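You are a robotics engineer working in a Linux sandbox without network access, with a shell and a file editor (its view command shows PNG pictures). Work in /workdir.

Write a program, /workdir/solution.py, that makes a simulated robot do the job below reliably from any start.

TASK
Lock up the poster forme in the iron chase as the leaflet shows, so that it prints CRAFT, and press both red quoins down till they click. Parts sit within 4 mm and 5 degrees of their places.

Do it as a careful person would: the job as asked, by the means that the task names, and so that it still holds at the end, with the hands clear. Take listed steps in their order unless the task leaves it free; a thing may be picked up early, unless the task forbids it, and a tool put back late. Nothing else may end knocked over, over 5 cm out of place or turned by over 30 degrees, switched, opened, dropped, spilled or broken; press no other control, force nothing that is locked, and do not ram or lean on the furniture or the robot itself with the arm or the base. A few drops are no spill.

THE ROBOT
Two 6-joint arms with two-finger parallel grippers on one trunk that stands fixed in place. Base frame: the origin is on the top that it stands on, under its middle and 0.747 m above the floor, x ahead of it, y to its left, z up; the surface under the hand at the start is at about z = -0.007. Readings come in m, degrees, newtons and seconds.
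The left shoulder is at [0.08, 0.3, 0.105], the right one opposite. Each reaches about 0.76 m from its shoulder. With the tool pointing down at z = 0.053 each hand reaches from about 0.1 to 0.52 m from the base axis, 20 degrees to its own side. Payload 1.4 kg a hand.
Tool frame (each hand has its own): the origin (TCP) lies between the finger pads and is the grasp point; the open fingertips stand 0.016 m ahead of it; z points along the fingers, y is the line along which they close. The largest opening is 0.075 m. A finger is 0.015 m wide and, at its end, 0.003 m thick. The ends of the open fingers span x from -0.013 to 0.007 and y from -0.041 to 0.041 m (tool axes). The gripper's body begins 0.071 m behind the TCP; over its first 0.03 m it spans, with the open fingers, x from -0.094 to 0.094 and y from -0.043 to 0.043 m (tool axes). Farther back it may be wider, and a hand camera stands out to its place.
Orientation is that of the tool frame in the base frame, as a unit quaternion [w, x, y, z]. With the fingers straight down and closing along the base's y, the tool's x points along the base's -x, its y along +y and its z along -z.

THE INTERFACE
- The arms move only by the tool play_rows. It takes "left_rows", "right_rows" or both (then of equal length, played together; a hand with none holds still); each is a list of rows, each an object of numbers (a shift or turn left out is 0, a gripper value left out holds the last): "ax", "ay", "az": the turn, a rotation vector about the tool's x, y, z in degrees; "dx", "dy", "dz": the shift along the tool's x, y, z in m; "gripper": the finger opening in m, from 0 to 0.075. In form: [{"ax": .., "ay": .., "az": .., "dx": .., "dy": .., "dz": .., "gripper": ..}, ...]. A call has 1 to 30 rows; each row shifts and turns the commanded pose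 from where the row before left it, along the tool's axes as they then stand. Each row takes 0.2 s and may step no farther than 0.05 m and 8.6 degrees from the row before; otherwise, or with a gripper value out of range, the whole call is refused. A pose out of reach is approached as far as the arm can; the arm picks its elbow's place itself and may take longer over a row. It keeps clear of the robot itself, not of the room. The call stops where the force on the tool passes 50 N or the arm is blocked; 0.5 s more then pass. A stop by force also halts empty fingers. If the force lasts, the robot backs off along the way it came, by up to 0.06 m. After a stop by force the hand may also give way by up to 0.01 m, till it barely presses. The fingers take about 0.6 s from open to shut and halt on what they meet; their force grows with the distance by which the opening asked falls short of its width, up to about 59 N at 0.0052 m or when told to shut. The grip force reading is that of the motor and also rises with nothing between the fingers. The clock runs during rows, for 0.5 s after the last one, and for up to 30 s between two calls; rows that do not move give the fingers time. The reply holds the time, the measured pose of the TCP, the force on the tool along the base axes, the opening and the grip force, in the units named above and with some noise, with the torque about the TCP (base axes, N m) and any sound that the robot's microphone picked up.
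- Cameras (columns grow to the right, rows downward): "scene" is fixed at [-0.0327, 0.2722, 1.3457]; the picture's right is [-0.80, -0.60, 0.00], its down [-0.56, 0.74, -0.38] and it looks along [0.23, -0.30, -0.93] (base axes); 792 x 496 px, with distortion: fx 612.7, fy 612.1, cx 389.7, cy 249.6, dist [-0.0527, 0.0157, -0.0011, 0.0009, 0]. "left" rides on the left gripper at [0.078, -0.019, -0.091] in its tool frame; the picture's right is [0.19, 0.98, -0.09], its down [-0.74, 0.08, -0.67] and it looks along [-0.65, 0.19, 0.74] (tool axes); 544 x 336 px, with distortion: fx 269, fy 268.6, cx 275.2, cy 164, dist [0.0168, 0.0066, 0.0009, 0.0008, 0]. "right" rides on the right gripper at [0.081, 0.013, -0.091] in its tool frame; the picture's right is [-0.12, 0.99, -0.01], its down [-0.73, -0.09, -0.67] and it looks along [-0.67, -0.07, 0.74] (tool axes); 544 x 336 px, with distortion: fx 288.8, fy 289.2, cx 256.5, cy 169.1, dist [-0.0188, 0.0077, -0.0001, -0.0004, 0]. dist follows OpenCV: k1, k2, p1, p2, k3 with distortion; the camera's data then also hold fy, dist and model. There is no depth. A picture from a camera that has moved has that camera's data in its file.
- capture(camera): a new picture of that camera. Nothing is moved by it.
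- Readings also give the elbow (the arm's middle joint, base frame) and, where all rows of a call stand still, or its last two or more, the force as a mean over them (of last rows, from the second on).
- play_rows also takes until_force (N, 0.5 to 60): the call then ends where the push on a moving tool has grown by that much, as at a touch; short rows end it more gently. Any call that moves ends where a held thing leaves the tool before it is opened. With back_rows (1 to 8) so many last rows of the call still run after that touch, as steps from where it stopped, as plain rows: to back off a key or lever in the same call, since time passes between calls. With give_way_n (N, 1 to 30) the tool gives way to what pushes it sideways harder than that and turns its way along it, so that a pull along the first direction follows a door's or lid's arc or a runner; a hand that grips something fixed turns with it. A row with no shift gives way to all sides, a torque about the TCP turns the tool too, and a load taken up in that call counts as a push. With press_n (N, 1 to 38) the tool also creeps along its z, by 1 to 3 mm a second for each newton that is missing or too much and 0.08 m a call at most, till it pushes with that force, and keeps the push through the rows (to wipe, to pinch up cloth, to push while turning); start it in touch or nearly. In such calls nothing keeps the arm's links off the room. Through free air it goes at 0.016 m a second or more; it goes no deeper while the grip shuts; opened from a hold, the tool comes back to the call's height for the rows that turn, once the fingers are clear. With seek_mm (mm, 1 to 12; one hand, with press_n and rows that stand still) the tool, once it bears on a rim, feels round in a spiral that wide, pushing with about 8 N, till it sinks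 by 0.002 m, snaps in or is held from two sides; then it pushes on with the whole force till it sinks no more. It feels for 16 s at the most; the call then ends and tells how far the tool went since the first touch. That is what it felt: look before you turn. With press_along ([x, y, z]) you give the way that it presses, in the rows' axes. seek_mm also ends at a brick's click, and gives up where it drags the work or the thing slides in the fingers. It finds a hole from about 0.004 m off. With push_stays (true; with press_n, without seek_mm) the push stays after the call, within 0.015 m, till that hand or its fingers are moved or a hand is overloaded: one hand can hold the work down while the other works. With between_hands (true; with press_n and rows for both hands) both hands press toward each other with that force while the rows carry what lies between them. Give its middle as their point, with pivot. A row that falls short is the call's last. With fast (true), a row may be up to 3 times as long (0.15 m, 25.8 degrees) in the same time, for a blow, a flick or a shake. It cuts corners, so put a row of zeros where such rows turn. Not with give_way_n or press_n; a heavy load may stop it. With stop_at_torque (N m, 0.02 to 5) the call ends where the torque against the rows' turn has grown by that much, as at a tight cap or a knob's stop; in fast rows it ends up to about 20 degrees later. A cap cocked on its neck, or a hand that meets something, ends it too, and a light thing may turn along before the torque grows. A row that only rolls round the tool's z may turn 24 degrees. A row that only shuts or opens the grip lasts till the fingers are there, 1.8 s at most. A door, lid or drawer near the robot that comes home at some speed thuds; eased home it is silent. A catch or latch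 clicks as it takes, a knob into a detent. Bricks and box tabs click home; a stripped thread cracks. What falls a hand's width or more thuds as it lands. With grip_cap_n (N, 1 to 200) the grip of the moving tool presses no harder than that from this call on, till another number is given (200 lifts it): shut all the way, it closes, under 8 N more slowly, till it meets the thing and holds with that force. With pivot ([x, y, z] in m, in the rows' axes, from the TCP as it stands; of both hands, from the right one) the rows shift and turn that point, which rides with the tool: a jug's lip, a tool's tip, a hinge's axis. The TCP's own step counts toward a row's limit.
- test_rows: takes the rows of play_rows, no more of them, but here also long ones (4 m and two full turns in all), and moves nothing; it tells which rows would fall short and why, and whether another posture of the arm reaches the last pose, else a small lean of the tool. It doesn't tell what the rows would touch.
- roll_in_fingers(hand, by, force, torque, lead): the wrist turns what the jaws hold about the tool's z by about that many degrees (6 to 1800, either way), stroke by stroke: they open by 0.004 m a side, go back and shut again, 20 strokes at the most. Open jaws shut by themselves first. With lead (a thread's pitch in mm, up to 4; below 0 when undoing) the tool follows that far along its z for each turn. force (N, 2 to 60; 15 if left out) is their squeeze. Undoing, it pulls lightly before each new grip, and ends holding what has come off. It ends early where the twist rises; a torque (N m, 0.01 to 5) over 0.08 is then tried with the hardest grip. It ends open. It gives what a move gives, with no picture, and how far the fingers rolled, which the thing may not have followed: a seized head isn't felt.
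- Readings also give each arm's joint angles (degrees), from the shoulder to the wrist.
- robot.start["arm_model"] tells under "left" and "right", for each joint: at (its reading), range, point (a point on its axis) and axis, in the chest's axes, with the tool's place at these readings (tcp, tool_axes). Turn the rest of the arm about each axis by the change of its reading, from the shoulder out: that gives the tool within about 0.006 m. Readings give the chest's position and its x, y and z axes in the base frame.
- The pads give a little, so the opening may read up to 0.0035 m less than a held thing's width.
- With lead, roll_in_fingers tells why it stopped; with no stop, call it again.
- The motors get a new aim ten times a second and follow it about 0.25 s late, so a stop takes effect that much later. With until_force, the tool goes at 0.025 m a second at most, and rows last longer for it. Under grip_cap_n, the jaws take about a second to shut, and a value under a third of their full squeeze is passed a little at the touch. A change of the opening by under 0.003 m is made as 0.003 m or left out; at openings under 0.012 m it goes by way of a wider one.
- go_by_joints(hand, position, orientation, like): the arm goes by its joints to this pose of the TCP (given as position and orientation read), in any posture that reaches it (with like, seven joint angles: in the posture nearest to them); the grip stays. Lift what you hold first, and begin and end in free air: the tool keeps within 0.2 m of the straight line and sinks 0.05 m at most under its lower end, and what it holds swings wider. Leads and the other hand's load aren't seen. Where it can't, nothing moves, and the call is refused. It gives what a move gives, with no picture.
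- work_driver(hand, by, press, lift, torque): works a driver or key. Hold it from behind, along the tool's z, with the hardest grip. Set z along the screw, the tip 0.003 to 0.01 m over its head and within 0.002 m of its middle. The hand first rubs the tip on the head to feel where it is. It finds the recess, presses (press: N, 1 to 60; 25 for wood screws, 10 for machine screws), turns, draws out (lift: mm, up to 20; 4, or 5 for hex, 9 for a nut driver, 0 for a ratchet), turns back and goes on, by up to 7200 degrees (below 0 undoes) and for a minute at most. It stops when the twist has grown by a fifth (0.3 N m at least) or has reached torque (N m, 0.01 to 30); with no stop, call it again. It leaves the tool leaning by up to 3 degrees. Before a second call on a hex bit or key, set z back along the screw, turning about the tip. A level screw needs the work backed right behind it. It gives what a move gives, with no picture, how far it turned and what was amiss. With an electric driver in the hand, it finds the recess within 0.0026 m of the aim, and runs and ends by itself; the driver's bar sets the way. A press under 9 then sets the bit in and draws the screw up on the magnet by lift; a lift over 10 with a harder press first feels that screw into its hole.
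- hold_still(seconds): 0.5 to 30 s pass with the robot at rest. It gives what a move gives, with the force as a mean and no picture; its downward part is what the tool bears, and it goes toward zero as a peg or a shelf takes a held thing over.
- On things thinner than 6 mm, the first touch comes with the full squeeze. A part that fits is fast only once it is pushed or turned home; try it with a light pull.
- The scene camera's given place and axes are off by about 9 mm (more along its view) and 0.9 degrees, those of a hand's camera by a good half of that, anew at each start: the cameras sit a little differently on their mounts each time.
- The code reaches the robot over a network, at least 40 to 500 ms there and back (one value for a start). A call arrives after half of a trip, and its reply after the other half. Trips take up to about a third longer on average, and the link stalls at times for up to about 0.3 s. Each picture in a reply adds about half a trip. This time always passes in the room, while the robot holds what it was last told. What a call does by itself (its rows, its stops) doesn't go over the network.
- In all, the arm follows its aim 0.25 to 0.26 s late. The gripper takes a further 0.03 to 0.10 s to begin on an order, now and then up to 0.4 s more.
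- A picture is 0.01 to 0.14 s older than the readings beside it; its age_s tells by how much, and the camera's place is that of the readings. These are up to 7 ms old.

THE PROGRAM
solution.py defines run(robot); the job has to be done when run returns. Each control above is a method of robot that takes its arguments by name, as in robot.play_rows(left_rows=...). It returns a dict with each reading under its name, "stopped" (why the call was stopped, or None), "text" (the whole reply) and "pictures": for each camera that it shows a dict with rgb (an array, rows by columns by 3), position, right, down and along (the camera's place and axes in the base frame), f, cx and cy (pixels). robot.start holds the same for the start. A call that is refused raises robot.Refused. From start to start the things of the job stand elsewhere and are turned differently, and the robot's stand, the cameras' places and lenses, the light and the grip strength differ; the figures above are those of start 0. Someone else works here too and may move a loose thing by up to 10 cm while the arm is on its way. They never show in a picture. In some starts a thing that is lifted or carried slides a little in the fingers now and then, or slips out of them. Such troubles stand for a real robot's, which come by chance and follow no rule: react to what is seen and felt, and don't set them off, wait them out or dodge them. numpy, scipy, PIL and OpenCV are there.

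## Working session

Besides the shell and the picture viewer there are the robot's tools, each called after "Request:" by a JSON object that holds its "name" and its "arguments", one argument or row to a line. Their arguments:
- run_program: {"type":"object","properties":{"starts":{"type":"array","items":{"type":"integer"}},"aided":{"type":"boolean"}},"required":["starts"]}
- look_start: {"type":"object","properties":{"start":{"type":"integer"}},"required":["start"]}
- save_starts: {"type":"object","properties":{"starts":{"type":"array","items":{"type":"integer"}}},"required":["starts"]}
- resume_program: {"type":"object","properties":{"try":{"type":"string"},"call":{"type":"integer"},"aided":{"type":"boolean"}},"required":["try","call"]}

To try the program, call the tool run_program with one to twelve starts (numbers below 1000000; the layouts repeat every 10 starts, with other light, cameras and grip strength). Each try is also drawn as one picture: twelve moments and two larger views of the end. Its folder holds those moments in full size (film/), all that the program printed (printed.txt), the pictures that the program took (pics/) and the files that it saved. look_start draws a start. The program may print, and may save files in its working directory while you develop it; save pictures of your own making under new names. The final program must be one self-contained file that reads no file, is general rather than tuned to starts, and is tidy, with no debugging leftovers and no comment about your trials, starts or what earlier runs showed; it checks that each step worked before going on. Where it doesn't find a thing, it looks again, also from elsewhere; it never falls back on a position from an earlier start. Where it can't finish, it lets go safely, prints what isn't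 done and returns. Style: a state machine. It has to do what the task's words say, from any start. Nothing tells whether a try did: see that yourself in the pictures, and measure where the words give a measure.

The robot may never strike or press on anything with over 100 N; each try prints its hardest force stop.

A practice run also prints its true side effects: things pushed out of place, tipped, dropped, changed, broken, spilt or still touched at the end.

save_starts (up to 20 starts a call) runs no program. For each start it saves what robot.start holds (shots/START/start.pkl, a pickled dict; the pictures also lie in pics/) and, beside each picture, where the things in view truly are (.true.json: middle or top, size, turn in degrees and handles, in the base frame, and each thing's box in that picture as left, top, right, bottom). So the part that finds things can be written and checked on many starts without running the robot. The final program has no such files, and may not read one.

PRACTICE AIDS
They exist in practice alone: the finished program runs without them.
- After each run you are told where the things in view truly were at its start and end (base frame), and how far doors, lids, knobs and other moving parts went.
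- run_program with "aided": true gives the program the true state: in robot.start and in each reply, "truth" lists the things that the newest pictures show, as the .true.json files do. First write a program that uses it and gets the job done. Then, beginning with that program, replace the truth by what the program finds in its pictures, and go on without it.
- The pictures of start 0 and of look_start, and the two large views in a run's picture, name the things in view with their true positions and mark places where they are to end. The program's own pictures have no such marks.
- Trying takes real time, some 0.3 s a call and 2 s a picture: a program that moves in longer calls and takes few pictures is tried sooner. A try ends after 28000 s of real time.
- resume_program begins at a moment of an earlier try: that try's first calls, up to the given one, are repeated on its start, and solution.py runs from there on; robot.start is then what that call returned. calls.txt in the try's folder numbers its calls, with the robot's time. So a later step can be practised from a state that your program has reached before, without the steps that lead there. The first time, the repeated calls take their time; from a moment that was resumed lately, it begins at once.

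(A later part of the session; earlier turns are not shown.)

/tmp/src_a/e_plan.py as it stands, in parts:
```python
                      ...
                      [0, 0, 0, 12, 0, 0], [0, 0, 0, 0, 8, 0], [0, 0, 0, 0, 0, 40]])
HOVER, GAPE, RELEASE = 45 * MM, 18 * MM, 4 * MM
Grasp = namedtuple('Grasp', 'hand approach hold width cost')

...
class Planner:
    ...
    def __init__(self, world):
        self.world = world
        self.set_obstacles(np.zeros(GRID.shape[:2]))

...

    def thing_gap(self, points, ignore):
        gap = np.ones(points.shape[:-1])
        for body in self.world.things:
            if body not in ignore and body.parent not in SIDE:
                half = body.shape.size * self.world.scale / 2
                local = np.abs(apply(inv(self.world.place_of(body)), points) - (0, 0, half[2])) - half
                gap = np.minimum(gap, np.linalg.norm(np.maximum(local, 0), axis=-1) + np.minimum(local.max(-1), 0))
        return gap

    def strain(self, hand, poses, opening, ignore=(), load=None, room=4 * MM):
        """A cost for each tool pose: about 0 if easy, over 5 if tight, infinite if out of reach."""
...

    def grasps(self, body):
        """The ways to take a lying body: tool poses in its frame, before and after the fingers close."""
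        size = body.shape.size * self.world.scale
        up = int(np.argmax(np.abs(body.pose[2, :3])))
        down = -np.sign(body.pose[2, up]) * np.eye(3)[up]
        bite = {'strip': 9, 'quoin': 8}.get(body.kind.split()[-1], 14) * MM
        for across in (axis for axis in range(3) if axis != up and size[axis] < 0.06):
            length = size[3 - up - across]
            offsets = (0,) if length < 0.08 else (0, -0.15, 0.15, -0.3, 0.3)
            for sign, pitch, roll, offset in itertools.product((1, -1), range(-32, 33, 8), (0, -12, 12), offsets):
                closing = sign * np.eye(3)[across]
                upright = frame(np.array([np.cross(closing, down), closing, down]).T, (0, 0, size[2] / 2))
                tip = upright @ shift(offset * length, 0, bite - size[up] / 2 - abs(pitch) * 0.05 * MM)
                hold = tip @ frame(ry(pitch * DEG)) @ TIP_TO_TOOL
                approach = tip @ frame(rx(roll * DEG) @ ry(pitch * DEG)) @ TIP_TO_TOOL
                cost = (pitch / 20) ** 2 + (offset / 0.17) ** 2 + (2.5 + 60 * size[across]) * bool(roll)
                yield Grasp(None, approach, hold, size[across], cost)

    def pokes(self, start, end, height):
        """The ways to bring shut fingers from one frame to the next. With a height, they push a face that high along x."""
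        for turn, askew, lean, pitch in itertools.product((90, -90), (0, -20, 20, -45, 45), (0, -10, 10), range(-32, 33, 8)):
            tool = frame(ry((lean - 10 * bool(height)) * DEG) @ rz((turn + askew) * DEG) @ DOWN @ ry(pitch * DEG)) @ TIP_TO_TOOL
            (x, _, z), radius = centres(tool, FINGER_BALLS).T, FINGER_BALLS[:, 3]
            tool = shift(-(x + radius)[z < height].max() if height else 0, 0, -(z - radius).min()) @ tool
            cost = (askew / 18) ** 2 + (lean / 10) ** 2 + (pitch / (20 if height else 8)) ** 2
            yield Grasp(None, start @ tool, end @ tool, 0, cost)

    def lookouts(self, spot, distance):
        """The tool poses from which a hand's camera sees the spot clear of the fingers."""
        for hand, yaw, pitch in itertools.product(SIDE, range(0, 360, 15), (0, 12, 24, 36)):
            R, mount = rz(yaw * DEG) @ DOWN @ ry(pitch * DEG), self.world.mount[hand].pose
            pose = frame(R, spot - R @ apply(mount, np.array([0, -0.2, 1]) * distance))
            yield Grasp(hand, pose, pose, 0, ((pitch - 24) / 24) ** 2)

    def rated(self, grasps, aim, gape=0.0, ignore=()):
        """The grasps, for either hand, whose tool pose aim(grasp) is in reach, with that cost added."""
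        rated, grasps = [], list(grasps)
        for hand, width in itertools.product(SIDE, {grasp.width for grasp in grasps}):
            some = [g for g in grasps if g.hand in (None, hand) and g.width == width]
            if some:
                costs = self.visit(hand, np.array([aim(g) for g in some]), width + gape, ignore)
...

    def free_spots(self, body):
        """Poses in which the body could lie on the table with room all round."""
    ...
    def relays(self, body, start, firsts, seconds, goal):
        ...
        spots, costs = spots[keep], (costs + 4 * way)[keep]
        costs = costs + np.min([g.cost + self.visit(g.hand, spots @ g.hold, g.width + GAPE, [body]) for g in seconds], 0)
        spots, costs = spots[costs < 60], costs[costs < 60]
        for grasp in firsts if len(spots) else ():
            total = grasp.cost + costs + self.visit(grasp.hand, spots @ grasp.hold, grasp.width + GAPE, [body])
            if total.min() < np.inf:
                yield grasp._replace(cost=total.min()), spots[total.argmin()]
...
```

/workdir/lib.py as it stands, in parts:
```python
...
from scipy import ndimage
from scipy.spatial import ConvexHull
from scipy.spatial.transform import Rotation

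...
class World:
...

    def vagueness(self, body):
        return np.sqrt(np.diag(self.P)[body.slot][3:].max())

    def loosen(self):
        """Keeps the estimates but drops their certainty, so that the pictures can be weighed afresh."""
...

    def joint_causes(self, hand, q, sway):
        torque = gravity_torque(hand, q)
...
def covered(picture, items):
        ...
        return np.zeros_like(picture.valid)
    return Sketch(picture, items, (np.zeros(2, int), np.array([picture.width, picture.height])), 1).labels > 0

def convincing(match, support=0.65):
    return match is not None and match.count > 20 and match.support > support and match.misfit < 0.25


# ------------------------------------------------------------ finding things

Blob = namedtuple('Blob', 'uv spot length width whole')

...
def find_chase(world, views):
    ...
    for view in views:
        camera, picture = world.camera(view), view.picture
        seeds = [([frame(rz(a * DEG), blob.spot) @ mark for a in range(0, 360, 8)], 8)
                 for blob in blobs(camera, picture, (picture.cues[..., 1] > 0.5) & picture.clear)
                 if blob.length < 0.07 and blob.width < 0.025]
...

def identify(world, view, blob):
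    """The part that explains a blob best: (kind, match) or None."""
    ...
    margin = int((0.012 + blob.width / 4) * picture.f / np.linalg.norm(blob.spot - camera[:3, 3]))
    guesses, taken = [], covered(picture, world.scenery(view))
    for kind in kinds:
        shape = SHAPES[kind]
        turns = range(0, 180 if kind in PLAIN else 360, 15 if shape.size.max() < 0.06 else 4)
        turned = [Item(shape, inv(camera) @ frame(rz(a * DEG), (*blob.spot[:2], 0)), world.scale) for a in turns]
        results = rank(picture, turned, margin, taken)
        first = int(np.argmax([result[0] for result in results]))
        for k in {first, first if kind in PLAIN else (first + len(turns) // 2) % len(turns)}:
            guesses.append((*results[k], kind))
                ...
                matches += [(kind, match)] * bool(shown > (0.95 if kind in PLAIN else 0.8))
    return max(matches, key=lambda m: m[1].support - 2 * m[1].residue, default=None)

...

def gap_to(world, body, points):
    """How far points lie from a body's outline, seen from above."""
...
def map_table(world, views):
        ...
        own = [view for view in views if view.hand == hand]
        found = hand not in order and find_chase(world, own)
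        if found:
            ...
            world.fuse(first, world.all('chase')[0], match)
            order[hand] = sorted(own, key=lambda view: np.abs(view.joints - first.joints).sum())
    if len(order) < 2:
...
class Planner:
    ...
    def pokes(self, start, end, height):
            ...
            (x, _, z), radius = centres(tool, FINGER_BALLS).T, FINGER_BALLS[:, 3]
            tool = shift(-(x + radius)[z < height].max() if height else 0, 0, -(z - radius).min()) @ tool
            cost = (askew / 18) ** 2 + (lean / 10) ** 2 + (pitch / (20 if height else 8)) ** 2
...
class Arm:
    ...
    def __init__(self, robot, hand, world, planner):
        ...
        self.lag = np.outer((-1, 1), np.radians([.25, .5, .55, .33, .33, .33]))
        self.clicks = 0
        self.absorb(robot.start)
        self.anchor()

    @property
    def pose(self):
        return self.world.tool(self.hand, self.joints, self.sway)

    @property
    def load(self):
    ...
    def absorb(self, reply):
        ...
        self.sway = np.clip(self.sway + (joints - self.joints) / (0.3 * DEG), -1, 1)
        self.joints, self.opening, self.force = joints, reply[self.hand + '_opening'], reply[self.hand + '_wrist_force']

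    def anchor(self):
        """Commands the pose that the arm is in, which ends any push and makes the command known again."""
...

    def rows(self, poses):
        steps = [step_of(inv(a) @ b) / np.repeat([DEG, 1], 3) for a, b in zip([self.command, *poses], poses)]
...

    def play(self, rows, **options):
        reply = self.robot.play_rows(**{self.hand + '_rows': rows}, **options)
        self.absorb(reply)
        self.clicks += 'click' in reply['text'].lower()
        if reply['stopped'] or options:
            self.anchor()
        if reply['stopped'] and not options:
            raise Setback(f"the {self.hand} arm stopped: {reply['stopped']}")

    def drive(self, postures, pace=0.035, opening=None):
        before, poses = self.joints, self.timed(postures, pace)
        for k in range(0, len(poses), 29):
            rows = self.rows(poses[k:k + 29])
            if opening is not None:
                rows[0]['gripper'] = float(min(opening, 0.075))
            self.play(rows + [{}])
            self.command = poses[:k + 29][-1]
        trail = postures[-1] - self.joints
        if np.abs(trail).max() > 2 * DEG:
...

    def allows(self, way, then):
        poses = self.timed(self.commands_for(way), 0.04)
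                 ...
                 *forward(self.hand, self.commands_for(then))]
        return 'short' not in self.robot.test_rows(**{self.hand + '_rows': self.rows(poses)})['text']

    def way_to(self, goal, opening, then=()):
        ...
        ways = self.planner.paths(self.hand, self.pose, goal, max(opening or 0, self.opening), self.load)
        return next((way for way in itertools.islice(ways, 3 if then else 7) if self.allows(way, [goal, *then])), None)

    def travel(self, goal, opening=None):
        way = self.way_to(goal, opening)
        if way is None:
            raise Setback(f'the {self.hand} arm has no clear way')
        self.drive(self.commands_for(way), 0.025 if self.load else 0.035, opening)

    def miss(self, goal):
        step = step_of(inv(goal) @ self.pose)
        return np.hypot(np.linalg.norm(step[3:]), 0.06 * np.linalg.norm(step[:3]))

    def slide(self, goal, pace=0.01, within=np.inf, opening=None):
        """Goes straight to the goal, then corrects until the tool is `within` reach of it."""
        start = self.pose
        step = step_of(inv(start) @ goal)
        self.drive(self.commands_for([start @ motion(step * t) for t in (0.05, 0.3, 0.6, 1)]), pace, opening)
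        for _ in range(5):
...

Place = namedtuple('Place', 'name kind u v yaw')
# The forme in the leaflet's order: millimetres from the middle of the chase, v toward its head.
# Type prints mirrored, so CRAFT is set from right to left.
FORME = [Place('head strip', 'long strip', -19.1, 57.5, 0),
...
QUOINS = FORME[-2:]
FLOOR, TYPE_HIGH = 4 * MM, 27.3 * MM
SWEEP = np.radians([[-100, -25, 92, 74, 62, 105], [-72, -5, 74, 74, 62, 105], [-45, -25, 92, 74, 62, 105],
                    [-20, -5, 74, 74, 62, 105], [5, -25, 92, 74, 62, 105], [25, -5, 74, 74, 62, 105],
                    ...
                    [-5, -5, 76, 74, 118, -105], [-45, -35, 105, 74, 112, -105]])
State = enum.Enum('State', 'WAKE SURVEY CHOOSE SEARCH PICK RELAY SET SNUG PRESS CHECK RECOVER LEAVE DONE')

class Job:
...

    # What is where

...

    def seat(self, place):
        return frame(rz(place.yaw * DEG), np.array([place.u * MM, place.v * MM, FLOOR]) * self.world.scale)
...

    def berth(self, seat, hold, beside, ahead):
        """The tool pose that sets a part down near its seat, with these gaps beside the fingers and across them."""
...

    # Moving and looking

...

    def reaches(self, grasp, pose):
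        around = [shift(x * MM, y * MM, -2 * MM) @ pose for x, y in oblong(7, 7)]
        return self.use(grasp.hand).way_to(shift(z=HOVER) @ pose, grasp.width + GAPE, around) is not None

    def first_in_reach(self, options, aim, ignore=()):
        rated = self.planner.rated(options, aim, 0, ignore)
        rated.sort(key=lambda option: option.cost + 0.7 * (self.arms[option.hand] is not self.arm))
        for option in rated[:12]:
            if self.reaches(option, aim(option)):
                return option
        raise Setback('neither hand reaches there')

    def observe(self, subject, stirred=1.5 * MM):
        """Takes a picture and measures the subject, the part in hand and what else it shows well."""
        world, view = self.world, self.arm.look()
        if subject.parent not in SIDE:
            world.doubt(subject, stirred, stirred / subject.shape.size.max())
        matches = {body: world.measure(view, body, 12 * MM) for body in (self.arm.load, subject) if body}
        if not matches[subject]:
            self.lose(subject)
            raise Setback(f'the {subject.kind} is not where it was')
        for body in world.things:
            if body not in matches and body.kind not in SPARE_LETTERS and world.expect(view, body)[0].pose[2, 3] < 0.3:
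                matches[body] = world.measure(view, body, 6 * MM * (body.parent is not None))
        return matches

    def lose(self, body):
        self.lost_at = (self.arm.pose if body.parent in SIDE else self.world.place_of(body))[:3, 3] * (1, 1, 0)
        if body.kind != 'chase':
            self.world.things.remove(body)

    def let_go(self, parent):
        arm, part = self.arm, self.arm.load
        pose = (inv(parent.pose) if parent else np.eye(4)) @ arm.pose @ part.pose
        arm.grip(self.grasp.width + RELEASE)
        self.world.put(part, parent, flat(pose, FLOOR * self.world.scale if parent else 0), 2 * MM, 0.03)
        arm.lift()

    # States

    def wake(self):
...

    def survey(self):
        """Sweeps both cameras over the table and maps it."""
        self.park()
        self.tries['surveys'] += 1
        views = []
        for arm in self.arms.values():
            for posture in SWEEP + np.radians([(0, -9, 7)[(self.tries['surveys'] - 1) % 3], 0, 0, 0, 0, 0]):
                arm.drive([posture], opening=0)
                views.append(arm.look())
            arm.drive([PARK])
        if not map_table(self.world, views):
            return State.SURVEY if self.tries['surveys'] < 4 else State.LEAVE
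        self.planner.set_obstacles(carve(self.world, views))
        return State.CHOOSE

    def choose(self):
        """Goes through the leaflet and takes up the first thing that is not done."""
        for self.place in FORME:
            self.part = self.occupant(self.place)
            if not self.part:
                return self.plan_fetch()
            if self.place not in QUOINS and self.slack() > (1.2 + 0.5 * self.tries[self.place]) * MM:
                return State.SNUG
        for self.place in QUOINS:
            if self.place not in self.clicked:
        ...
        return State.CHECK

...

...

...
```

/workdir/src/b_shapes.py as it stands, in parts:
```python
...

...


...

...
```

```bash
cd /workdir && export OMP_NUM_THREADS=1 OPENBLAS_NUM_THREADS=1 && ./lg.sh 17_12 536 552 && cp -r src src_017 && python3 - <<'E'
from ed import *
# shapes: solid boxes
sub('b','def __init__(self, faces, edges=None):','def __init__(self, faces, edges=None, boxes=None):')
sub('b','''        self.corners = np.array(list(itertools.product(*zip(low, high))))
''','''        self.corners = np.array(list(itertools.product(*zip(low, high))))
        self.boxes = np.array(boxes) * MM if boxes else [(low, high)]
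''')
sub('b','''    return Shape(faces + lid([inner], 4, PLATE))''','''    bars = [((-118, y, 0), (118, y + 18, 16)) for y in (-84, 66)] + [((x, -84, 0), (x + 18, 84, 16)) for x in (-118, 100)]
    return Shape(faces + lid([inner], 4, PLATE), boxes=bars + [((-100, -66, 0), (100, 66, 4))])''')
sub('b',"LETTERS = tuple","FLOOR, TYPE_HIGH = 4 * MM, 27.3 * MM\nLETTERS = tuple")
# rank against the scenery
between('c','def rank(',None,'''def rank(picture, candidates, margin, scenery=()):
    """Slides each candidate over the scenery: (how much more it explains, the share of it met, pose) for each."""
    low, high = picture.window(candidates[0], 40)
    around = np.s_[low[1]:high[1], low[0]:high[0]]
    ground = np.median(np.append(picture.cues[around][picture.clear[around], 2], np.float32(0)))
    dark = np.clip((ground - picture.cues[..., 2] - 0.05) / 0.25, 0, 1) * (1 - picture.cues[..., :2].sum(2))
    signs = np.dstack([picture.cues[..., :2], 0.6 * dark])
    expected = np.c_[CUES[:, :2], 0.6 * (CUES.sum(1) < 0), CUES.any(1)].astype('f4')

    def painted(items, window, fine):
        sketch = Sketch(picture, items, window, fine)
        return np.dsplit(sketch.paint(expected[sketch.materials], 0.8), [3])

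    known = painted(scenery, picture.whole, 1)[0] if scenery else 0 * signs
    signs = np.dstack([signs, np.ones_like(dark), (known * (2 * signs - known)).sum(2)]) * picture.clear[..., None]
    signs = np.pad(signs, ((margin, margin), (margin, margin), (0, 0)))
    results = []
    for item in candidates:
        low, high = picture.window(item, 2)
        model, cover = painted([item], (low, high), 2 if (high - low).max() < 70 else 1)
        energy = (model ** 2).sum(2)
        region, pattern = signs[low[1]:high[1] + 2 * margin, low[0]:high[0] + 2 * margin], np.dstack([2 * model, -energy, -cover])
        _, gain, _, at = cv2.minMaxLoc(sum(cv2.matchTemplate(region[..., layers].copy(), pattern[..., layers].copy(), cv2.TM_CCORR)
                                           for layers in (np.s_[:3], np.s_[3:])))
        slide = (np.array(at) - margin) * item.pose[2, 3] / picture.f
        results.append((gain, gain / (energy.sum() + 1), shift(*slide) @ item.pose))
    return results
''')
sub('c','''        self.f, self.centre = data['f']''','''        self.whole = np.zeros(2, int), np.array([self.width, self.height])
        self.f, self.centre = data['f']''')
sub('d',"(np.zeros(2, int), np.array([picture.width, picture.height]))","picture.whole")
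sub('d',"    guesses, taken = [], covered(picture, world.scenery(view))\n","    guesses = []\n")
sub('d',"margin, taken)","margin, world.scenery(view))")
sub('d',"match.misfit < 0.25","match.misfit < 0.4 * match.support ** 2")
sub('d','''    def vagueness(self, body):
        return np.sqrt(np.diag(self.P)[body.slot][3:].max())

''','')
sub('d',"key=lambda m: m[1].support - 2 * m[1].residue, default=None)","key=lambda m: merit(m[1]), default=None)")
sub('d','''

# ------------------------------------------------------------ finding things''','''

def merit(match):
    return match.support - 2 * match.residue if match else -np.inf


# ------------------------------------------------------------ finding things''')
sub('d','''def gap_to(world''','''def reads_true(world, view, body):
    """Whether a type block is what it is taken for, and not another letter or the other way round."""
    item, others = world.expect(view, body)[0], world.scenery(view, body)
    spread = free_spread(item.pose, .01, .03, .001, .005)
    kinds = LETTERS if body.kind in LETTERS else [body.kind]
    merits = {(kind, turn): merit(refine(view.picture, Item(SHAPES[kind], item.pose @ frame(rz(turn)), item.scale), others, spread))
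              for kind in kinds for turn in (0, np.pi)}
    return merits[body.kind, 0] > max(merits.values()) - 0.03


def at_rest(world, shape, pose):
    """The pose in which a part would lie there, upright on the known things under it."""
    sole = np.array(list(itertools.product(np.linspace(-1, 1, 15), np.linspace(-1, 1, 7), [0])))
    sole, heights = sole * (shape.size * world.scale / 2 - 1.5 * MM), np.zeros(len(sole))
    for body in world.lying():
        local = apply(inv(flat(world.place_of(body))) @ flat(pose), sole)[:, :2] / world.scale
        for low, high in body.shape.boxes:
            over = ((local > low[:2]) & (local < high[:2])).all(1)
            heights = np.maximum(heights, over * (world.place_of(body)[2, 3] + high[2] * world.scale))
    a, b, c = linprog([0, 0, 1], -np.c_[sole[:, :2], np.ones(len(sole))], -heights, bounds=(-0.6, 0.6)).x
    return flat(pose, c) @ motion([np.arctan(b), -np.arctan(a), 0, 0, 0, 0])


def find_fallen(world, view, kind, spot):
    """Looks for a part round the spot, in the chase or on other things, and adds it if it is there."""
    camera, picture, scenery, shape = world.camera(view), view.picture, world.scenery(view), SHAPES[kind]
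    turned = [Item(shape, inv(camera) @ frame(rz(a), (*spot[:2], 0.01)), world.scale) for a in turns_of(kind)]
    guesses, matches = rank(picture, turned, int(0.07 * picture.f / camera[2, 3]), scenery), []
    for _, _, pose in sorted(guesses, key=lambda guess: -guess[0])[:8]:
        rest = at_rest(world, shape, camera @ pose)
        top = shift(z=shape.size[2] * world.scale)
        rest[:3, 3] += on_plane(camera, picture, picture.project((pose @ top)[:3, 3]), (rest @ top)[2, 3]) - (rest @ top)[:3, 3]
        item = Item(shape, inv(camera) @ rest, world.scale)
        spread = free_spread(item.pose, .12, .1, .003, .006)
        match = locate(picture, item, scenery, spread)
        matches.append(match and refine(picture, item._replace(pose=match.pose), scenery, spread))
    match = max(matches, key=merit)
    if convincing(match, 0.78) and match.residue < 0.5:
        pose, chase = camera @ match.pose, world.all('chase')[0]
        rest = at_rest(world, shape, pose)
        body = world.add(kind, None, pose)
        world.forget(body.slot, [.1, .1, .1, .005, .005, .005])
        if tilt_of(rest) < DEG and abs(rest[2, 3] - FLOOR) < 1.5 * MM:
            world.put(body, chase, flat(inv(chase.pose) @ pose, FLOOR * world.scale), 0.005, 0.1)
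        world.fuse(view, body, match)


def gap_to(world''')
sub('d','''def identify(''','''def turns_of(kind):
    return np.radians(range(0, 180 if kind in PLAIN else 360, 15 if SHAPES[kind].size.max() < 0.06 else 4))


def identify(''')
sub('d','''        shape = SHAPES[kind]
        turns = range(0, 180 if kind in PLAIN else 360, 15 if shape.size.max() < 0.06 else 4)
        turned = [Item(shape, inv(camera) @ frame(rz(a * DEG), (*blob.spot[:2], 0)), world.scale) for a in turns]
''','''        turned = [Item(SHAPES[kind], inv(camera) @ frame(rz(a), (*blob.spot[:2], 0)), world.scale) for a in turns_of(kind)]
''')
sub('d',"(first + len(turns) // 2) % len(turns)}","(first + len(turned) // 2) % len(turned)}")
sub('d','''    def joint_causes(''','''    def lying(self):
        return [body for body in self.things if body.parent not in SIDE]

    def joint_causes(''')
sub('a',"from scipy.spatial import ConvexHull\n","from scipy.optimize import linprog\n")

# planner
sub('e',"'hand approach hold width cost')","'hand approach hold width gape cost')")
sub('e','HOVER, GAPE, RELEASE = 45 * MM, 18 * MM, 4 * MM','HOVER, RELEASE = 45 * MM, 4 * MM')
sub('e',"        self.world = world\n","        self.world, self.failures = world, []\n")
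between('e','    def thing_gap(','    def strain(','''    def thing_gap(self, points, ignore):
        world, gap = self.world, np.ones(points.shape[:-1])
        for body in world.lying():
            local = apply(inv(world.place_of(body)), points) / world.scale
            for low, high in body.shape.boxes if body not in ignore else ():
                out = np.maximum(low - local, local - high) * world.scale
                gap = np.minimum(gap, np.linalg.norm(np.maximum(out, 0), axis=-1) + np.minimum(out.max(-1), 0))
        return gap

''')
between('e','    def grasps(','    def free_spots(','''    def grasps(self, body):
        """The ways to take a lying body: tool poses in its frame, before and after the fingers close."""
        size = body.shape.size * self.world.scale
        deep = {'strip': 9, 'quoin': 8}.get(body.kind.split()[-1], 14)
        styles = [(deep, 18, 0), (deep, 10, 2.5), (deep / 2, 14, 5)]
        for across in (axis for axis in range(2) if size[axis] < 0.06):
            offsets = (0,) if size[1 - across] < 0.08 else (0, -0.15, 0.15, -0.3, 0.3)
            ways = itertools.product((1, -1), range(-32, 33, 8), (0, -12, 12), offsets, styles)
            for sign, pitch, roll, offset, (bite, gape, cost) in ways:
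                upright = frame(rz((90 * across + 90 * sign) * DEG) @ DOWN, (0, 0, size[2]))
                tip = upright @ shift(offset * size[1 - across], 0, (bite - abs(pitch) * 0.05) * MM)
                hold = tip @ frame(ry(pitch * DEG)) @ TIP_TO_TOOL
                approach = tip @ frame(rx(roll * DEG) @ ry(pitch * DEG)) @ TIP_TO_TOOL
                cost += (pitch / 20) ** 2 + (offset / 0.17) ** 2 + (2.5 + 60 * size[across]) * bool(roll)
                yield Grasp(None, approach, hold, size[across], size[across] + gape * MM, cost)

    def pokes(self, start, end, height, extra=0.0):
        """The ways to bring shut fingers from one frame to the next. With a height, they push a face that high along x."""
        for turn, askew, lean, pitch in itertools.product((90, -90), (0, -20, 20, -45, 45), (0, -10, 10), range(-32, 33, 8)):
            tool = frame(ry((lean - 10 * bool(height)) * DEG) @ rz((turn + askew) * DEG) @ DOWN @ ry(pitch * DEG)) @ TIP_TO_TOOL
            (x, _, z), radius = centres(tool, FINGER_BALLS).T, FINGER_BALLS[:, 3]
            z = z - (z - radius).min()
            tool = shift(-(x + radius)[z < height].max() if height else 0, 0, z[0] - apply(tool, FINGER_BALLS[0, :3])[2]) @ tool
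            cost = (askew / 18) ** 2 + (lean / 10) ** 2 + (pitch / (20 if height else 8)) ** 2
            yield Grasp(None, start @ tool, end @ tool, 0, 0, cost + extra)

    def lookouts(self, spot, aside):
        """The tool poses from which a hand's camera sees the spot, clear of the fingers or `aside` of their load."""
        ways = itertools.product(SIDE, range(0, 360, 15), range(0, 49, 12), (0.23, 0.28), {-aside, aside})
        for hand, yaw, pitch, distance, x in ways:
            R, mount = rz(yaw * DEG) @ DOWN @ ry(pitch * DEG), self.world.mount[hand].pose
            pose = frame(R, spot - R @ apply(mount, np.array([x, -0.2, 1]) * distance))
            yield Grasp(hand, pose, pose, 0, 0, ((pitch - 24) / 24) ** 2 + 30 * (0.28 - distance))

    def ill_luck(self, hand, poses):
        """A cost for poses like those in which something has gone wrong."""
        return sum(5.0 * (np.linalg.norm(poses[:, :2, 3] - pose[:2, 3], axis=1) < 0.04)
                   * (np.linalg.norm(poses[:, :3, :3] - pose[:3, :3], axis=(1, 2)) < 0.45)
                   for failed, pose in self.failures if failed == hand)

    def rated(self, grasps, aim, ignore=(), wide=False):
        """The grasps, for either hand, whose tool pose aim(grasp) is in reach, with that cost added."""
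        groups, rated = {}, []
        for grasp in grasps:
            for hand in [grasp.hand] if grasp.hand else SIDE:
                groups.setdefault((hand, grasp.gape if wide else grasp.width), []).append(grasp)
        for (hand, opening), some in groups.items():
            poses = np.array([aim(grasp) for grasp in some])
            costs = self.visit(hand, poses, opening, ignore) + self.ill_luck(hand, poses)
            rated += [g._replace(hand=hand, cost=g.cost + c) for g, c in zip(some, costs) if c < 60]
        return sorted(rated, key=lambda grasp: grasp.cost)

''')
sub('e',"spots @ g.hold, g.width + GAPE,","spots @ g.hold, g.gape,")
sub('e',"""            total = grasp.cost + costs + self.visit(grasp.hand, spots @ grasp.hold, grasp.width + GAPE, [body])
""","""            poses = spots @ grasp.hold
            total = grasp.cost + costs + self.visit(grasp.hand, poses, grasp.gape, [body]) + self.ill_luck(grasp.hand, poses)
""")

# arm
sub('f',"        self.clicks = 0\n","        self.clicks, self.goal = 0, np.eye(4)\n")
sub('f',"""reply[self.hand + '_wrist_force']
""","""reply[self.hand + '_wrist_force']
        self.clicks += any(sound in reply.get('heard', '') for sound in ('click', 'snap'))
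""")
between('f','    def play(','        trail = ','''    def play(self, rows, **options):
        """Plays the rows, and tells whether the arm was let follow them to the end."""
        reply = self.robot.play_rows(**{self.hand + '_rows': rows}, **options)
        self.absorb(reply)
        followed = not (reply['stopped'] or options or 'out of reach' in reply['text'])
        if not followed:
            self.anchor()
        if reply['stopped'] and not options:
            raise Setback(f"the {self.hand} arm stopped: {reply['stopped']}")
        return followed

    def drive(self, postures, pace=0.035, opening=None):
        before, poses = self.joints, self.timed(postures, pace)
        for k in range(0, len(poses), 29):
            if not self.play(self.rows(poses[k:k + 29], opening) + [{}]):
                return
            self.command = poses[:k + 29][-1]
''')
between('f','    def rows(','    def play(','''    def rows(self, poses, opening=None):
        steps = [step_of(inv(a) @ b) / np.repeat([DEG, 1], 3) for a, b in zip([self.command, *poses], poses)]
        rows = [dict(zip(('ax', 'ay', 'az', 'dx', 'dy', 'dz'), step.tolist())) for step in steps]
        if opening is not None and not self.load:
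            rows[0]['gripper'] = float(min(opening, 0.075))
        return rows

''')
sub('f',"def allows(self, way, then):","def allows(self, way, then, opening):")
sub('f',"self.rows(poses)})['text']","self.rows(poses, opening)})['text']")
sub('f',"self.allows(way, [goal, *then]))","self.allows(way, [goal, *then], opening))")
sub('f',"""        way = self.way_to(goal, opening)
""","""        self.goal, way = goal, self.way_to(goal, opening)
""")
sub('f',"""0.025 if self.load else 0.035, opening)
""","""0.025 if self.load else 0.035, opening)
        if self.miss(goal) > 20 * MM:
            raise Setback(f'the {self.hand} arm did not get there')
""")
sub('f',"""        start = self.pose
""","""        start, self.goal = self.pose, goal
""")
sub('f',"within=np.inf, opening=None):","within=np.inf):")
sub('f',"(0.05, 0.3, 0.6, 1)]), pace, opening)","(0.05, 0.3, 0.6, 1)]), pace)")
E
sed -n '/def pokes/,/def lookouts/p' src/e_plan.py
```

```text
[536 842s]   travel left (271.5 58.3 70.0) err (-0.2 0.6 0.9)
[537 842s]   look #118 left (270.9 59.0 71.2) <47.0 19.7 93.8 62.8 88.6 24.0>
[541 851s]   slide n=4 miss 0.7/1.0 (-0.3 0.5 -0.4) z (45.0) F [0.2, 0.1, -0.5]
[542 853s]   press 8 (273.7 37.9 39.3) [1.3, -0.6, 7.1]
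[544 856s]   press 16 (273.8 38.2 38.5) [1.3, 0.7, 13.2]
[546 859s]   ! play_rows None {'heard': 'snap'}
[546 859s]   press 26 (273.8 37.5 36.7) [1.1, 2.7, 20.3]
[548 862s]   press 38 (273.6 37.6 36.0) [0.6, 3.1, 25.5]
[550 865s]   slide n=1 miss 1.8/inf (1.2 -1.0 -0.8) z (86.2) F [0.0, 1.1, -0.9]
[551 865s]   look #119 left (274.7 54.9 85.3) <46.7 17.6 93.0 62.7 88.8 24.0>
[551 865s] PRINT PRESS: the side quoin did not click
[551 865s] RECOVER side quoin cpu 75
[551 865s] PRESS side quoin cpu 75
    def pokes(self, start, end, height, extra=0.0):
        """The ways to bring shut fingers from one frame to the next. With a height, they push a face that high along x."""
        for turn, askew, lean, pitch in itertools.product((90, -90), (0, -20, 20, -45, 45), (0, -10, 10), range(-32, 33, 8)):
            tool = frame(ry((lean - 10 * bool(height)) * DEG) @ rz((turn + askew) * DEG) @ DOWN @ ry(pitch * DEG)) @ TIP_TO_TOOL
            (x, _, z), radius = centres(tool, FINGER_BALLS).T, FINGER_BALLS[:, 3]
            z = z - (z - radius).min()
            tool = shift(-(x + radius)[z < height].max() if height else 0, 0, z[0] - apply(tool, FINGER_BALLS[0, :3])[2]) @ tool
            cost = (askew / 18) ** 2 + (lean / 10) ** 2 + (pitch / (20 if height else 8)) ** 2
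            yield Grasp(None, start @ tool, end @ tool, 0, 0, cost + extra)

    def lookouts(self, spot, aside):
```

```bash
cd /workdir && export OMP_NUM_THREADS=1 OPENBLAS_NUM_THREADS=1 && python3 - <<'E'
from ed import *
sub('e',"            z = z - (z - radius).min()\n","")
sub('e',"z[0] - apply(tool, FINGER_BALLS[0, :3])[2])","-(z - radius).min())")
sub('g',"FLOOR, TYPE_HIGH = 4 * MM, 27.3 * MM\n","")
between('g','State = enum','    # What is where','''State = enum.Enum('State', 'WAKE SURVEY CHOOSE SEARCH PICK RELAY SET SNUG PRESS CHECK RECOVER UNLOAD LEAVE DONE')
# How often a state may be entered for one place of the forme.
PATIENCE = {State.SURVEY: 4, State.CHOOSE: 40, State.SEARCH: 12, State.PICK: 10, State.PRESS: 4, State.CHECK: 4, State.RECOVER: 12}


class Job:
    """The state machine. Each state is the method of its name, which returns the next state."""

    def __init__(self, robot):
        self.robot, self.world = robot, World(robot.start)
        self.planner = Planner(self.world)
        self.arms = {hand: Arm(robot, hand, self.world, self.planner) for hand in SIDE}
        self.arm = self.place = self.part = self.grasp = self.spot = self.end = self.lost = None
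        self.tries, self.clicked, self.confirmed = Counter(), set(), set()

    def run(self):
        state = State.WAKE
        after_setback = {State.WAKE: State.SURVEY, State.SURVEY: State.SURVEY, State.UNLOAD: State.LEAVE, State.LEAVE: State.DONE}
        while state != State.DONE:
            try:
                state = getattr(self, state.name.lower())()
            except (Setback, self.robot.Refused) as trouble:
                print(f'{state.name}: {trouble}')
                state = after_setback.get(state, State.RECOVER)
            self.tries[state, self.place] += 1
            if self.tries[state, self.place] > PATIENCE.get(state, np.inf):
                state = State.UNLOAD

''')
between('g','    def berth(','    # Moving and','''    def slack(self, place):
        """How far the part at this place has yet to be pushed, and which way: (distance, heading)."""
        away, turn = self.offset(self.occupant(place), place)
        headings = np.radians([place.yaw, place.yaw + 180] if place in QUOINS else [180, 90])
        distance, heading = max((-away @ rz(heading)[:, 0], heading) for heading in headings)
        return max(distance, abs(turn) * 0.04), heading

    def loose_place(self):
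        """The outermost place whose part is not up to its neighbours. Inner parts are given more leeway."""
        filled = list(itertools.takewhile(self.occupant, FORME))
        for place in reversed(filled):
            leeway = (1.2 if place is filled[-1] and place not in QUOINS else 2.5) + 0.5 * self.tries[State.SNUG, place]
            locked = place in self.clicked or self.clicked and place not in QUOINS
            if not locked and self.slack(place)[0] > leeway * MM and self.tries[State.SNUG, place] < 7:
                return place
        return None

    def berth(self, seat, hold, beside, ahead):
        """The tool pose that sets a part down near its seat, with these gaps beside the fingers and across them."""
        across = np.abs((seat @ hold)[:2, 1]).round()
        u, v = across * beside + (1 - across) * ahead
        return self.chase.pose @ (shift(z=3.5 * MM) if self.place in QUOINS else shift(u, -v)) @ seat @ hold

''')
sub('g','''    def seat(self''','''    @property
    def load(self):
        return self.arm and self.arm.load

    def seat(self''')
between('g','    def reaches(','    # States','''    def reaches(self, grasp, pose):
        around = [shift(x * MM, y * MM, -2 * MM) @ pose for x, y in oblong(7, 7)]
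        return self.use(grasp.hand).way_to(shift(z=HOVER) @ pose, grasp.gape, around) is not None

    def first_in_reach(self, options, aim, ignore=()):
        rated = [option for option in self.planner.rated(options, aim, ignore) if not self.load or option.hand == self.arm.hand]
        for option in sorted(varied(rated, 2), key=lambda option: option.cost + 0.7 * (self.arms[option.hand] is not self.arm))[:14]:
            if self.reaches(option, aim(option)):
                return option
        raise Setback('neither hand reaches there')

    def overlook(self, spot):
        """Takes a picture of the spot from well above it, each time from a new side."""
        lookout = self.first_in_reach(self.planner.lookouts(spot, 0.5 * bool(self.load)), lambda option: option.hold)
        self.use(lookout.hand).travel(lookout.hold, 0)
        self.planner.failures.append((lookout.hand, lookout.hold))
        return self.arm.look()

    def observe(self, subject, view=None):
        """Measures the part in hand, the subject and what else a picture shows well."""
        world, view = self.world, view or self.arm.look()
        world.doubt(subject, 1.5 * MM, 1.5 * MM / subject.shape.size.max())
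        if self.load:
            world.doubt(self.load, 0.5 * MM, 0.01)
        matches = {body: world.measure(view, body, 12 * MM) for body in dict.fromkeys([self.load or subject, subject])}
        if not matches[subject] and subject is not self.load:
            self.lose(subject)
        for body in world.things:
            if body not in matches and body.kind not in SPARE_LETTERS and world.expect(view, body)[0].pose[2, 3] < 0.35:
                matches[body] = world.measure(view, body, 6 * MM * (body.parent is not None))
        return matches

    def lose(self, body):
        self.lost = Loss(body.kind, (self.arm.pose if body.parent in SIDE else self.world.place_of(body))[:3, 3] * (1, 1, 0), 0)
        if body.kind != 'chase':
            self.world.things.remove(body)
        raise Setback(f'the {body.kind} is not where it was')

    def let_go(self, parent):
        arm, part = self.arm, self.load
        pose = (inv(parent.pose) if parent else np.eye(4)) @ arm.pose @ part.pose
        self.world.put(part, parent, flat(pose, FLOOR * self.world.scale if parent else 0), 2 * MM, 0.03)
        arm.grip(self.grasp.width + RELEASE)
        arm.lift()

    def see_settled(self, part):
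        """Checks by sight that a part that has just been moved lies flat in the chase."""
        if not self.observe(self.chase).get(part) and not self.observe(self.chase, self.overlook(self.chase.pose[:3, 3])).get(part):
            self.lose(part)

''')
sub('g',"Place = namedtuple('Place', 'name kind u v yaw')\n","Place = namedtuple('Place', 'name kind u v yaw')\nLoss = namedtuple('Loss', 'kind spot looks')\n")
between('g','    def survey(','def squared(','''    def survey(self):
        """Sweeps both cameras over the table, a little differently each time, and maps it."""
        self.park()
        count, views = sum(n for (state, _), n in self.tries.items() if state == State.SURVEY), []
        for arm in self.arms.values():
            for posture in SWEEP + np.radians([(7, 0, -9)[count % 3], 0, 0, 0, 0, 0]):
                arm.drive([posture], opening=0)
                views.append(arm.look())
            arm.drive([PARK])
        if not map_table(self.world, views):
            return State.SURVEY
        self.planner.set_obstacles(carve(self.world, views))
        return State.CHOOSE

    def choose(self):
        """Goes through the leaflet and takes up the first thing that is not done."""
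        if self.load:
            return self.plan_delivery()
        for state, self.place in [(State.SNUG, self.loose_place()),
                                  (State.PICK, next((place for place in FORME if not self.occupant(place)), None)),
                                  (State.PRESS, next((place for place in QUOINS if place not in self.clicked), None))]:
            if self.place:
                return self.plan_fetch() if state == State.PICK else state
        return State.CHECK

    def routes(self, part, start, firsts, direct=True):
        """Ways to bring a part to its place, if need be by way of a spot on the table: (grasp, part, spot, end)."""
        planner, routes, aims = self.planner, [], []
        for turn in (0, np.pi)[:1 + (part.kind in PLAIN)]:
            def aim(grasp, seat=self.seat(self.place) @ frame(rz(turn))):
                return shift(z=2 * MM) @ self.berth(seat, grasp.hold, 8 * MM, 3 * MM)
            routes += [(grasp, part, None, aim(grasp)) for grasp in varied(planner.rated(firsts, aim, [part])) if direct]
            aims.append(aim)
        if min((route[0].cost for route in routes), default=np.inf) > min((g.cost for g in firsts), default=np.inf) + 4:
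            seconds = varied([grasp for aim in aims for grasp in planner.rated(planner.grasps(part), aim, [part])])
            relays = planner.relays(part, start, varied(firsts), seconds, self.chase.pose) if seconds else ()
            routes += [(grasp._replace(cost=grasp.cost + 2), part, spot, spot @ grasp.hold) for grasp, spot in relays]
        return sorted(routes, key=lambda route: route[0].cost)

    def plan_fetch(self):
        """Chooses a part for the place, first of all one that lies astray in the chase, and a route for it."""
        world, taken, routes = self.world, [self.occupant(place) for place in FORME], []
        parts = [body for body in world.all(self.place.kind) if body not in taken]
        if not parts:
            return State.SURVEY
        for part in [body for body in parts if not gap_to(world, self.chase, world.place_of(body)[:3, 3])] or parts:
            start = world.place_of(part)
            routes += self.routes(part, start, self.planner.rated(self.planner.grasps(part), lambda g: start @ g.approach, [part], True))
        for self.grasp, self.part, self.spot, self.end in sorted(routes, key=lambda route: route[0].cost)[:25]:
            if self.reaches(self.grasp, world.place_of(self.part) @ self.grasp.approach) and self.reaches(self.grasp, self.end):
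                return State.PICK
        raise Setback(f'no way to fetch the {self.place.name}')

    def plan_delivery(self):
        """Finds a way on for the part in hand. If it would not go in twice, it is laid down to be taken anew."""
        held = self.grasp._replace(hold=inv(self.load.pose), cost=0)
        for self.grasp, self.part, self.spot, self.end in self.routes(self.load, self.arm.pose, [held], self.tries[State.SET, self.place] < 3):
            if self.reaches(self.grasp, self.end):
                return State.SET if self.spot is None else State.RELAY
            self.planner.failures.append((self.arm.hand, self.end))
        raise Setback(f'no way on with the {self.place.name}')

    def search(self):
        """Looks for a lost thing from three sides round where it was, and then all over the table."""
        world, (kind, spot, looks) = self.world, self.lost
        self.lost = Loss(kind, spot, looks + 1) if looks < 2 else None
        view, count = self.overlook(spot), len(world.all(kind))
        world.doubt(self.chase, 2 * MM, 0.01)
        chase_seen = world.measure(view, self.chase, 10 * MM) or follow_chase(world, [view])
        if kind != 'chase':
            for body in world.lying():
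                if body.kind not in SPARE_LETTERS and body is not self.chase:
                    world.measure(view, body, 10 * MM)
            discover(world, [view])
            if len(world.all(kind)) == count:
                find_fallen(world, view, kind, spot)
        if chase_seen if kind == 'chase' else len(world.all(kind)) > count:
            self.lost = None
            return State.CHOOSE
        return State.SEARCH if self.lost else State.CHOOSE if self.load else State.SURVEY

    def pick(self):
        """Closes in on the part, looking twice, grips it and lifts it."""
        world, part, grasp, arm = self.world, self.part, self.grasp, self.use(self.grasp.hand)
        arm.travel(shift(z=HOVER) @ world.place_of(part) @ grasp.approach, grasp.gape)
        view = arm.look()
        self.observe(part, view)
        if part.kind not in PLAIN and not reads_true(world, view, part):
            self.lose(part)
        arm.slide(shift(z=20 * MM) @ world.place_of(part) @ grasp.approach, within=3 * MM)
        self.observe(part)
        arm.slide(world.place_of(part) @ grasp.approach, 0.006, 1.5 * MM)
        pose = inv(arm.pose) @ world.place_of(part)
        arm.grip(0)
        if not -4.5 * MM < arm.opening - grasp.width < 2.5 * MM:
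            arm.grip(grasp.gape)
            raise Setback(f'the fingers did not close on the {part.kind}')
        world.put(part, arm.hand, squared(pose, part.shape.size[2] * world.scale), 1.5 * MM, 0.01)
        self.tries[State.SET, self.place] = self.tries[State.SNUG, self.place] = 0
        arm.lift()
        return State.SET if self.spot is None else State.RELAY

    def relay(self):
        """Lays the part on a free spot, from where it can be taken in another way."""
        arm = self.arm
        arm.travel(shift(z=HOVER) @ self.spot @ inv(self.part.pose))
        self.observe(self.part)
        arm.slide(self.spot @ inv(self.part.pose), 0.006, 2 * MM)
        self.let_go(None)
        self.observe(self.part)
        return State.CHOOSE

    def set(self):
        """Lowers the part into the chase with room all round, and slides it up to its neighbours."""
        arm, part, seat, heard = self.arm, self.part, self.seat(self.place), self.arm.clicks
        if (self.end @ part.pose)[:3, 0] @ (self.chase.pose @ seat)[:3, 0] < 0:
            seat = seat @ frame(rz(np.pi))

        def aim(height, beside=11 * MM, ahead=5 * MM):
            return shift(z=height) @ self.berth(seat, inv(part.pose), beside, ahead)

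        above = 17 * MM if self.place in QUOINS else TYPE_HIGH
        arm.travel(aim(HOVER))
        self.observe(self.chase)
        arm.slide(aim(above), within=2 * MM)
        if not self.observe(self.chase)[part]:
            self.world.doubt(part, 6 * MM, 0.2)
            raise Setback(f'the {part.kind} has shifted in the fingers')
        arm.slide(aim(above - 2 * MM), within=1 * MM)
        arm.slide(aim(2 * MM), 0.005, 2 * MM)
        if self.place not in QUOINS:
            self.observe(self.chase)
            arm.slide(aim(0.5 * MM, 7.5 * MM, 0), 0.003, 1 * MM)
        self.let_go(self.chase)
        if self.place in QUOINS:
            part.pose = shift(z=1 * MM) @ part.pose
            self.clicked.update([self.place] * (arm.clicks > heard))
        self.see_settled(part)
        return State.CHOOSE

    def snug(self):
        """Pushes the part up to its place with shut fingers, low down where there is room for them."""
        world, part, heading = self.world, self.occupant(self.place), frame(rz(self.slack(self.place)[1]))
        length, _, height = np.abs(inv(heading) @ self.seat(self.place))[:3, :3] @ part.shape.size * world.scale
        now, due = (apply(inv(heading), pose[:3, 3]) for pose in (part.pose, self.seat(self.place)))
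        options, beyond = [], 1.5 * MM * (self.place not in QUOINS)
        for behind, level, cost in [(4.5 * MM, 6 * MM, 0), (2 * MM, 8 * MM, 0), (4.5 * MM, (height + 12 * MM) / 2 - MM, 3)]:
            start, end = (heading @ shift(x - length / 2, now[1], due[2] + level) for x in (now[0] - behind, due[0] + beyond))
            options += self.planner.pokes(start, end, height - level + 2 * MM, cost)
        poke = self.first_in_reach(options, lambda option: self.chase.pose @ option.approach)
        if poke.cost > 25:
            raise Setback(f'no room to push the {self.place.name}')
        arm = self.use(poke.hand)
        arm.travel(shift(z=30 * MM) @ self.chase.pose @ poke.approach, 0)
        self.observe(self.chase)
        if self.loose_place() is not self.place and self.slack(self.place)[0] < 1.2 * MM:
            return State.CHOOSE
        arm.slide(shift(z=20 * MM) @ self.chase.pose @ poke.approach, within=1.5 * MM)
        arm.slide(self.chase.pose @ poke.approach, 0.005, 1.5 * MM)
        for body in world.on(self.chase):
            world.doubt(body, 0.7 * MM, 0.01)
        world.put(part, self.chase, heading @ shift(due[0] - now[0]) @ inv(heading) @ part.pose, 2 * MM, 0.04)
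        arm.slide(self.chase.pose @ poke.hold, 0.003, 1.5 * MM)
        arm.slide(shift(*(self.chase.pose @ heading)[:3, :3] @ (-4 * MM, 0, 2 * MM)) @ arm.pose)
        arm.lift()
        self.see_settled(part)
        return State.CHOOSE

    def press(self):
        """Presses a quoin down with shut fingers, harder and harder, until it clicks."""
        quoin = self.occupant(self.place)
        top = flat(quoin.pose, (FLOOR + quoin.shape.size[2]) * self.world.scale) @ frame(rz(np.pi / 2))
        poke = self.first_in_reach(self.planner.pokes(shift(z=5 * MM) @ top, top, 0), lambda option: self.chase.pose @ option.approach)
        arm = self.use(poke.hand)
        arm.travel(shift(z=25 * MM) @ self.chase.pose @ poke.approach, 0)
        self.observe(self.chase)
        if self.loose_place():
            return State.CHOOSE
        heard = arm.clicks
        arm.slide(self.chase.pose @ poke.approach, 0.005, 1 * MM)
        for force, count in ((8, 8), (16, 8), (26, 8), (38, 12), (38, 30)):
            if arm.clicks == heard:
                arm.play([{}] * count, press_n=force, press_along=(-arm.pose[2, :3]).tolist())
        self.clicked.update([self.place] * (arm.clicks > heard))
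        arm.lift()
        if self.place not in self.clicked:
            raise Setback(f'the {self.place.name} did not click')
        self.world.put(quoin, self.chase, flat(quoin.pose, FLOOR * self.world.scale), 1.5 * MM, 0.02)
        return State.CHOOSE

    def check(self):
        """Looks at the forme from above, until every part has been seen in its place."""
        matches = self.observe(self.chase, self.overlook(self.chase.pose[:3, 3]))
        for place in FORME:
            part = self.occupant(place)
            if matches.get(part):
                away, turn = self.offset(part, place)
                self.confirmed.update([place] * bool(np.linalg.norm(away) < 4 * MM and abs(turn) < 5 * DEG))
        return State.LEAVE if len(self.confirmed) == len(FORME) else State.CHECK

    def recover(self):
        """Brings the hand clear after a setback, and notes not to do it the same way again."""
        arm = self.arm
        if arm:
            if not self.lost:
                self.planner.failures.append((arm.hand, arm.goal))
            if arm.load and arm.opening < self.grasp.width - 5 * MM:
                self.lose(arm.load)
            if arm.pose[2, 3] < 0.06:
                arm.lift()
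        return State.SEARCH if self.lost else State.CHOOSE

    def unload(self):
        """Sets down what is still in hand, where the job can't be finished."""
        arm = self.arm
        if self.load:
            down = dict(zip(('dx', 'dy', 'dz'), (-arm.pose[2, :3] * arm.pose[2, 3] / 30).tolist()))
            arm.play([down] * 30, until_force=6)
            self.let_go(None)
        return State.LEAVE

    def leave(self):
        undone = [f'the {place.name} is not ' + ('checked' if self.occupant(place) else 'set') for place in FORME if place not in self.confirmed]
        undone += [f'the {place.name} has not clicked' for place in QUOINS if place not in self.clicked]
        print('Not done: ' + ', '.join(undone) if undone else 'The forme is locked up.')
        self.park()
        return State.DONE


''')
sub('g',"if self.loose_place() is not self.place and self.slack(self.place)[0] < 1.2 * MM:","if self.slack(self.place)[0] < 1.2 * MM:")
sub('d','''def turns_of(''','''def follow_chase(world, views):
    """Puts the chase where the views show it: the view that shows it best, or None."""
    view, match = find_chase(world, views) or (None, None)
    if match:
        world.attend(view)
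        pose = flat(world.camera(view) @ match.pose)
        chase = next(iter(world.all('chase')), None) or world.add('chase', None, pose)
        if not world.fuse(view, chase, match, 30):
            world.put(chase, None, pose, 0.05, 0.2)
            world.fuse(view, chase, match)
    return view


def turns_of(''')
between('d',"        found = hand not in order and find_chase","            order[hand] =","""        first = hand not in order and follow_chase(world, own)
        if first:
""")
sub('d','''        camera, picture = world.camera(view), view.picture
        seeds =''','''        camera, picture = world.camera(view), view.picture
        picture.clear = picture.clear & ~grow(covered(picture, [world.expect(view, b)[0] for b in world.on(view.hand)]), 8)
        seeds =''')
E
./build.sh; python3 t11.py 17_10 17_11 17_12 17_13 20 21 2> o1.txt &  python3 t11.py 23 24 5 26 27 28 29 > o2.txt; wait; cat o1.txt o2.txt
```

```text
17_10 True 41 s 0.956 sim scale 1.0077 rot -0.2 res 0.7 true s 0.965 missing [] ['WRONG C is wooden k letter tilt 0 ']
17_11 True 41 s 0.971 sim scale 0.9974 rot -0.4 res 0.7 true s 0.970 missing [] []
17_12 True 43 s 0.960 sim scale 1.0076 rot -1.7 res 0.7 true s 0.970 missing ['E'] []
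17_13 True 48 s 0.947 sim scale 1.0028 rot -1.0 res 1.0 true s 0.953 missing ['E'] []
20 True 40 s 0.955 sim scale 1.0078 rot -0.2 res 0.6 true s 0.965 missing [] ['WRONG A is wooden k letter tilt 0 ']
21 True 38 s 0.963 sim scale 1.0054 rot -1.0 res 1.1 true s 0.970 missing [] []
23 True 43 s 0.945 sim scale 1.0050 rot -1.7 res 0.7 true s 0.953 missing ['E'] []
24 True 32 s 0.938 sim scale 1.0071 rot -1.7 res 0.8 true s 0.946 missing ['K'] []
5 True 30 s 1.039 sim scale 1.0051 rot -2.5 res 0.7 true s 1.047 missing [] []
26 True 33 s 0.970 sim scale 1.0080 rot -2.7 res 0.7 true s 0.980 missing [] []
27 True 37 s 0.953 sim scale 1.0032 rot 0.9 res 0.6 true s 0.958 missing ['C', 'K'] []
28 True 35 s 0.997 sim scale 1.0067 rot -0.4 res 0.7 true s 1.005 missing ['K'] []
29 True 39 s 0.919 sim scale 1.0047 rot 0.9 res 0.7 true s 0.928 missing [] []
```

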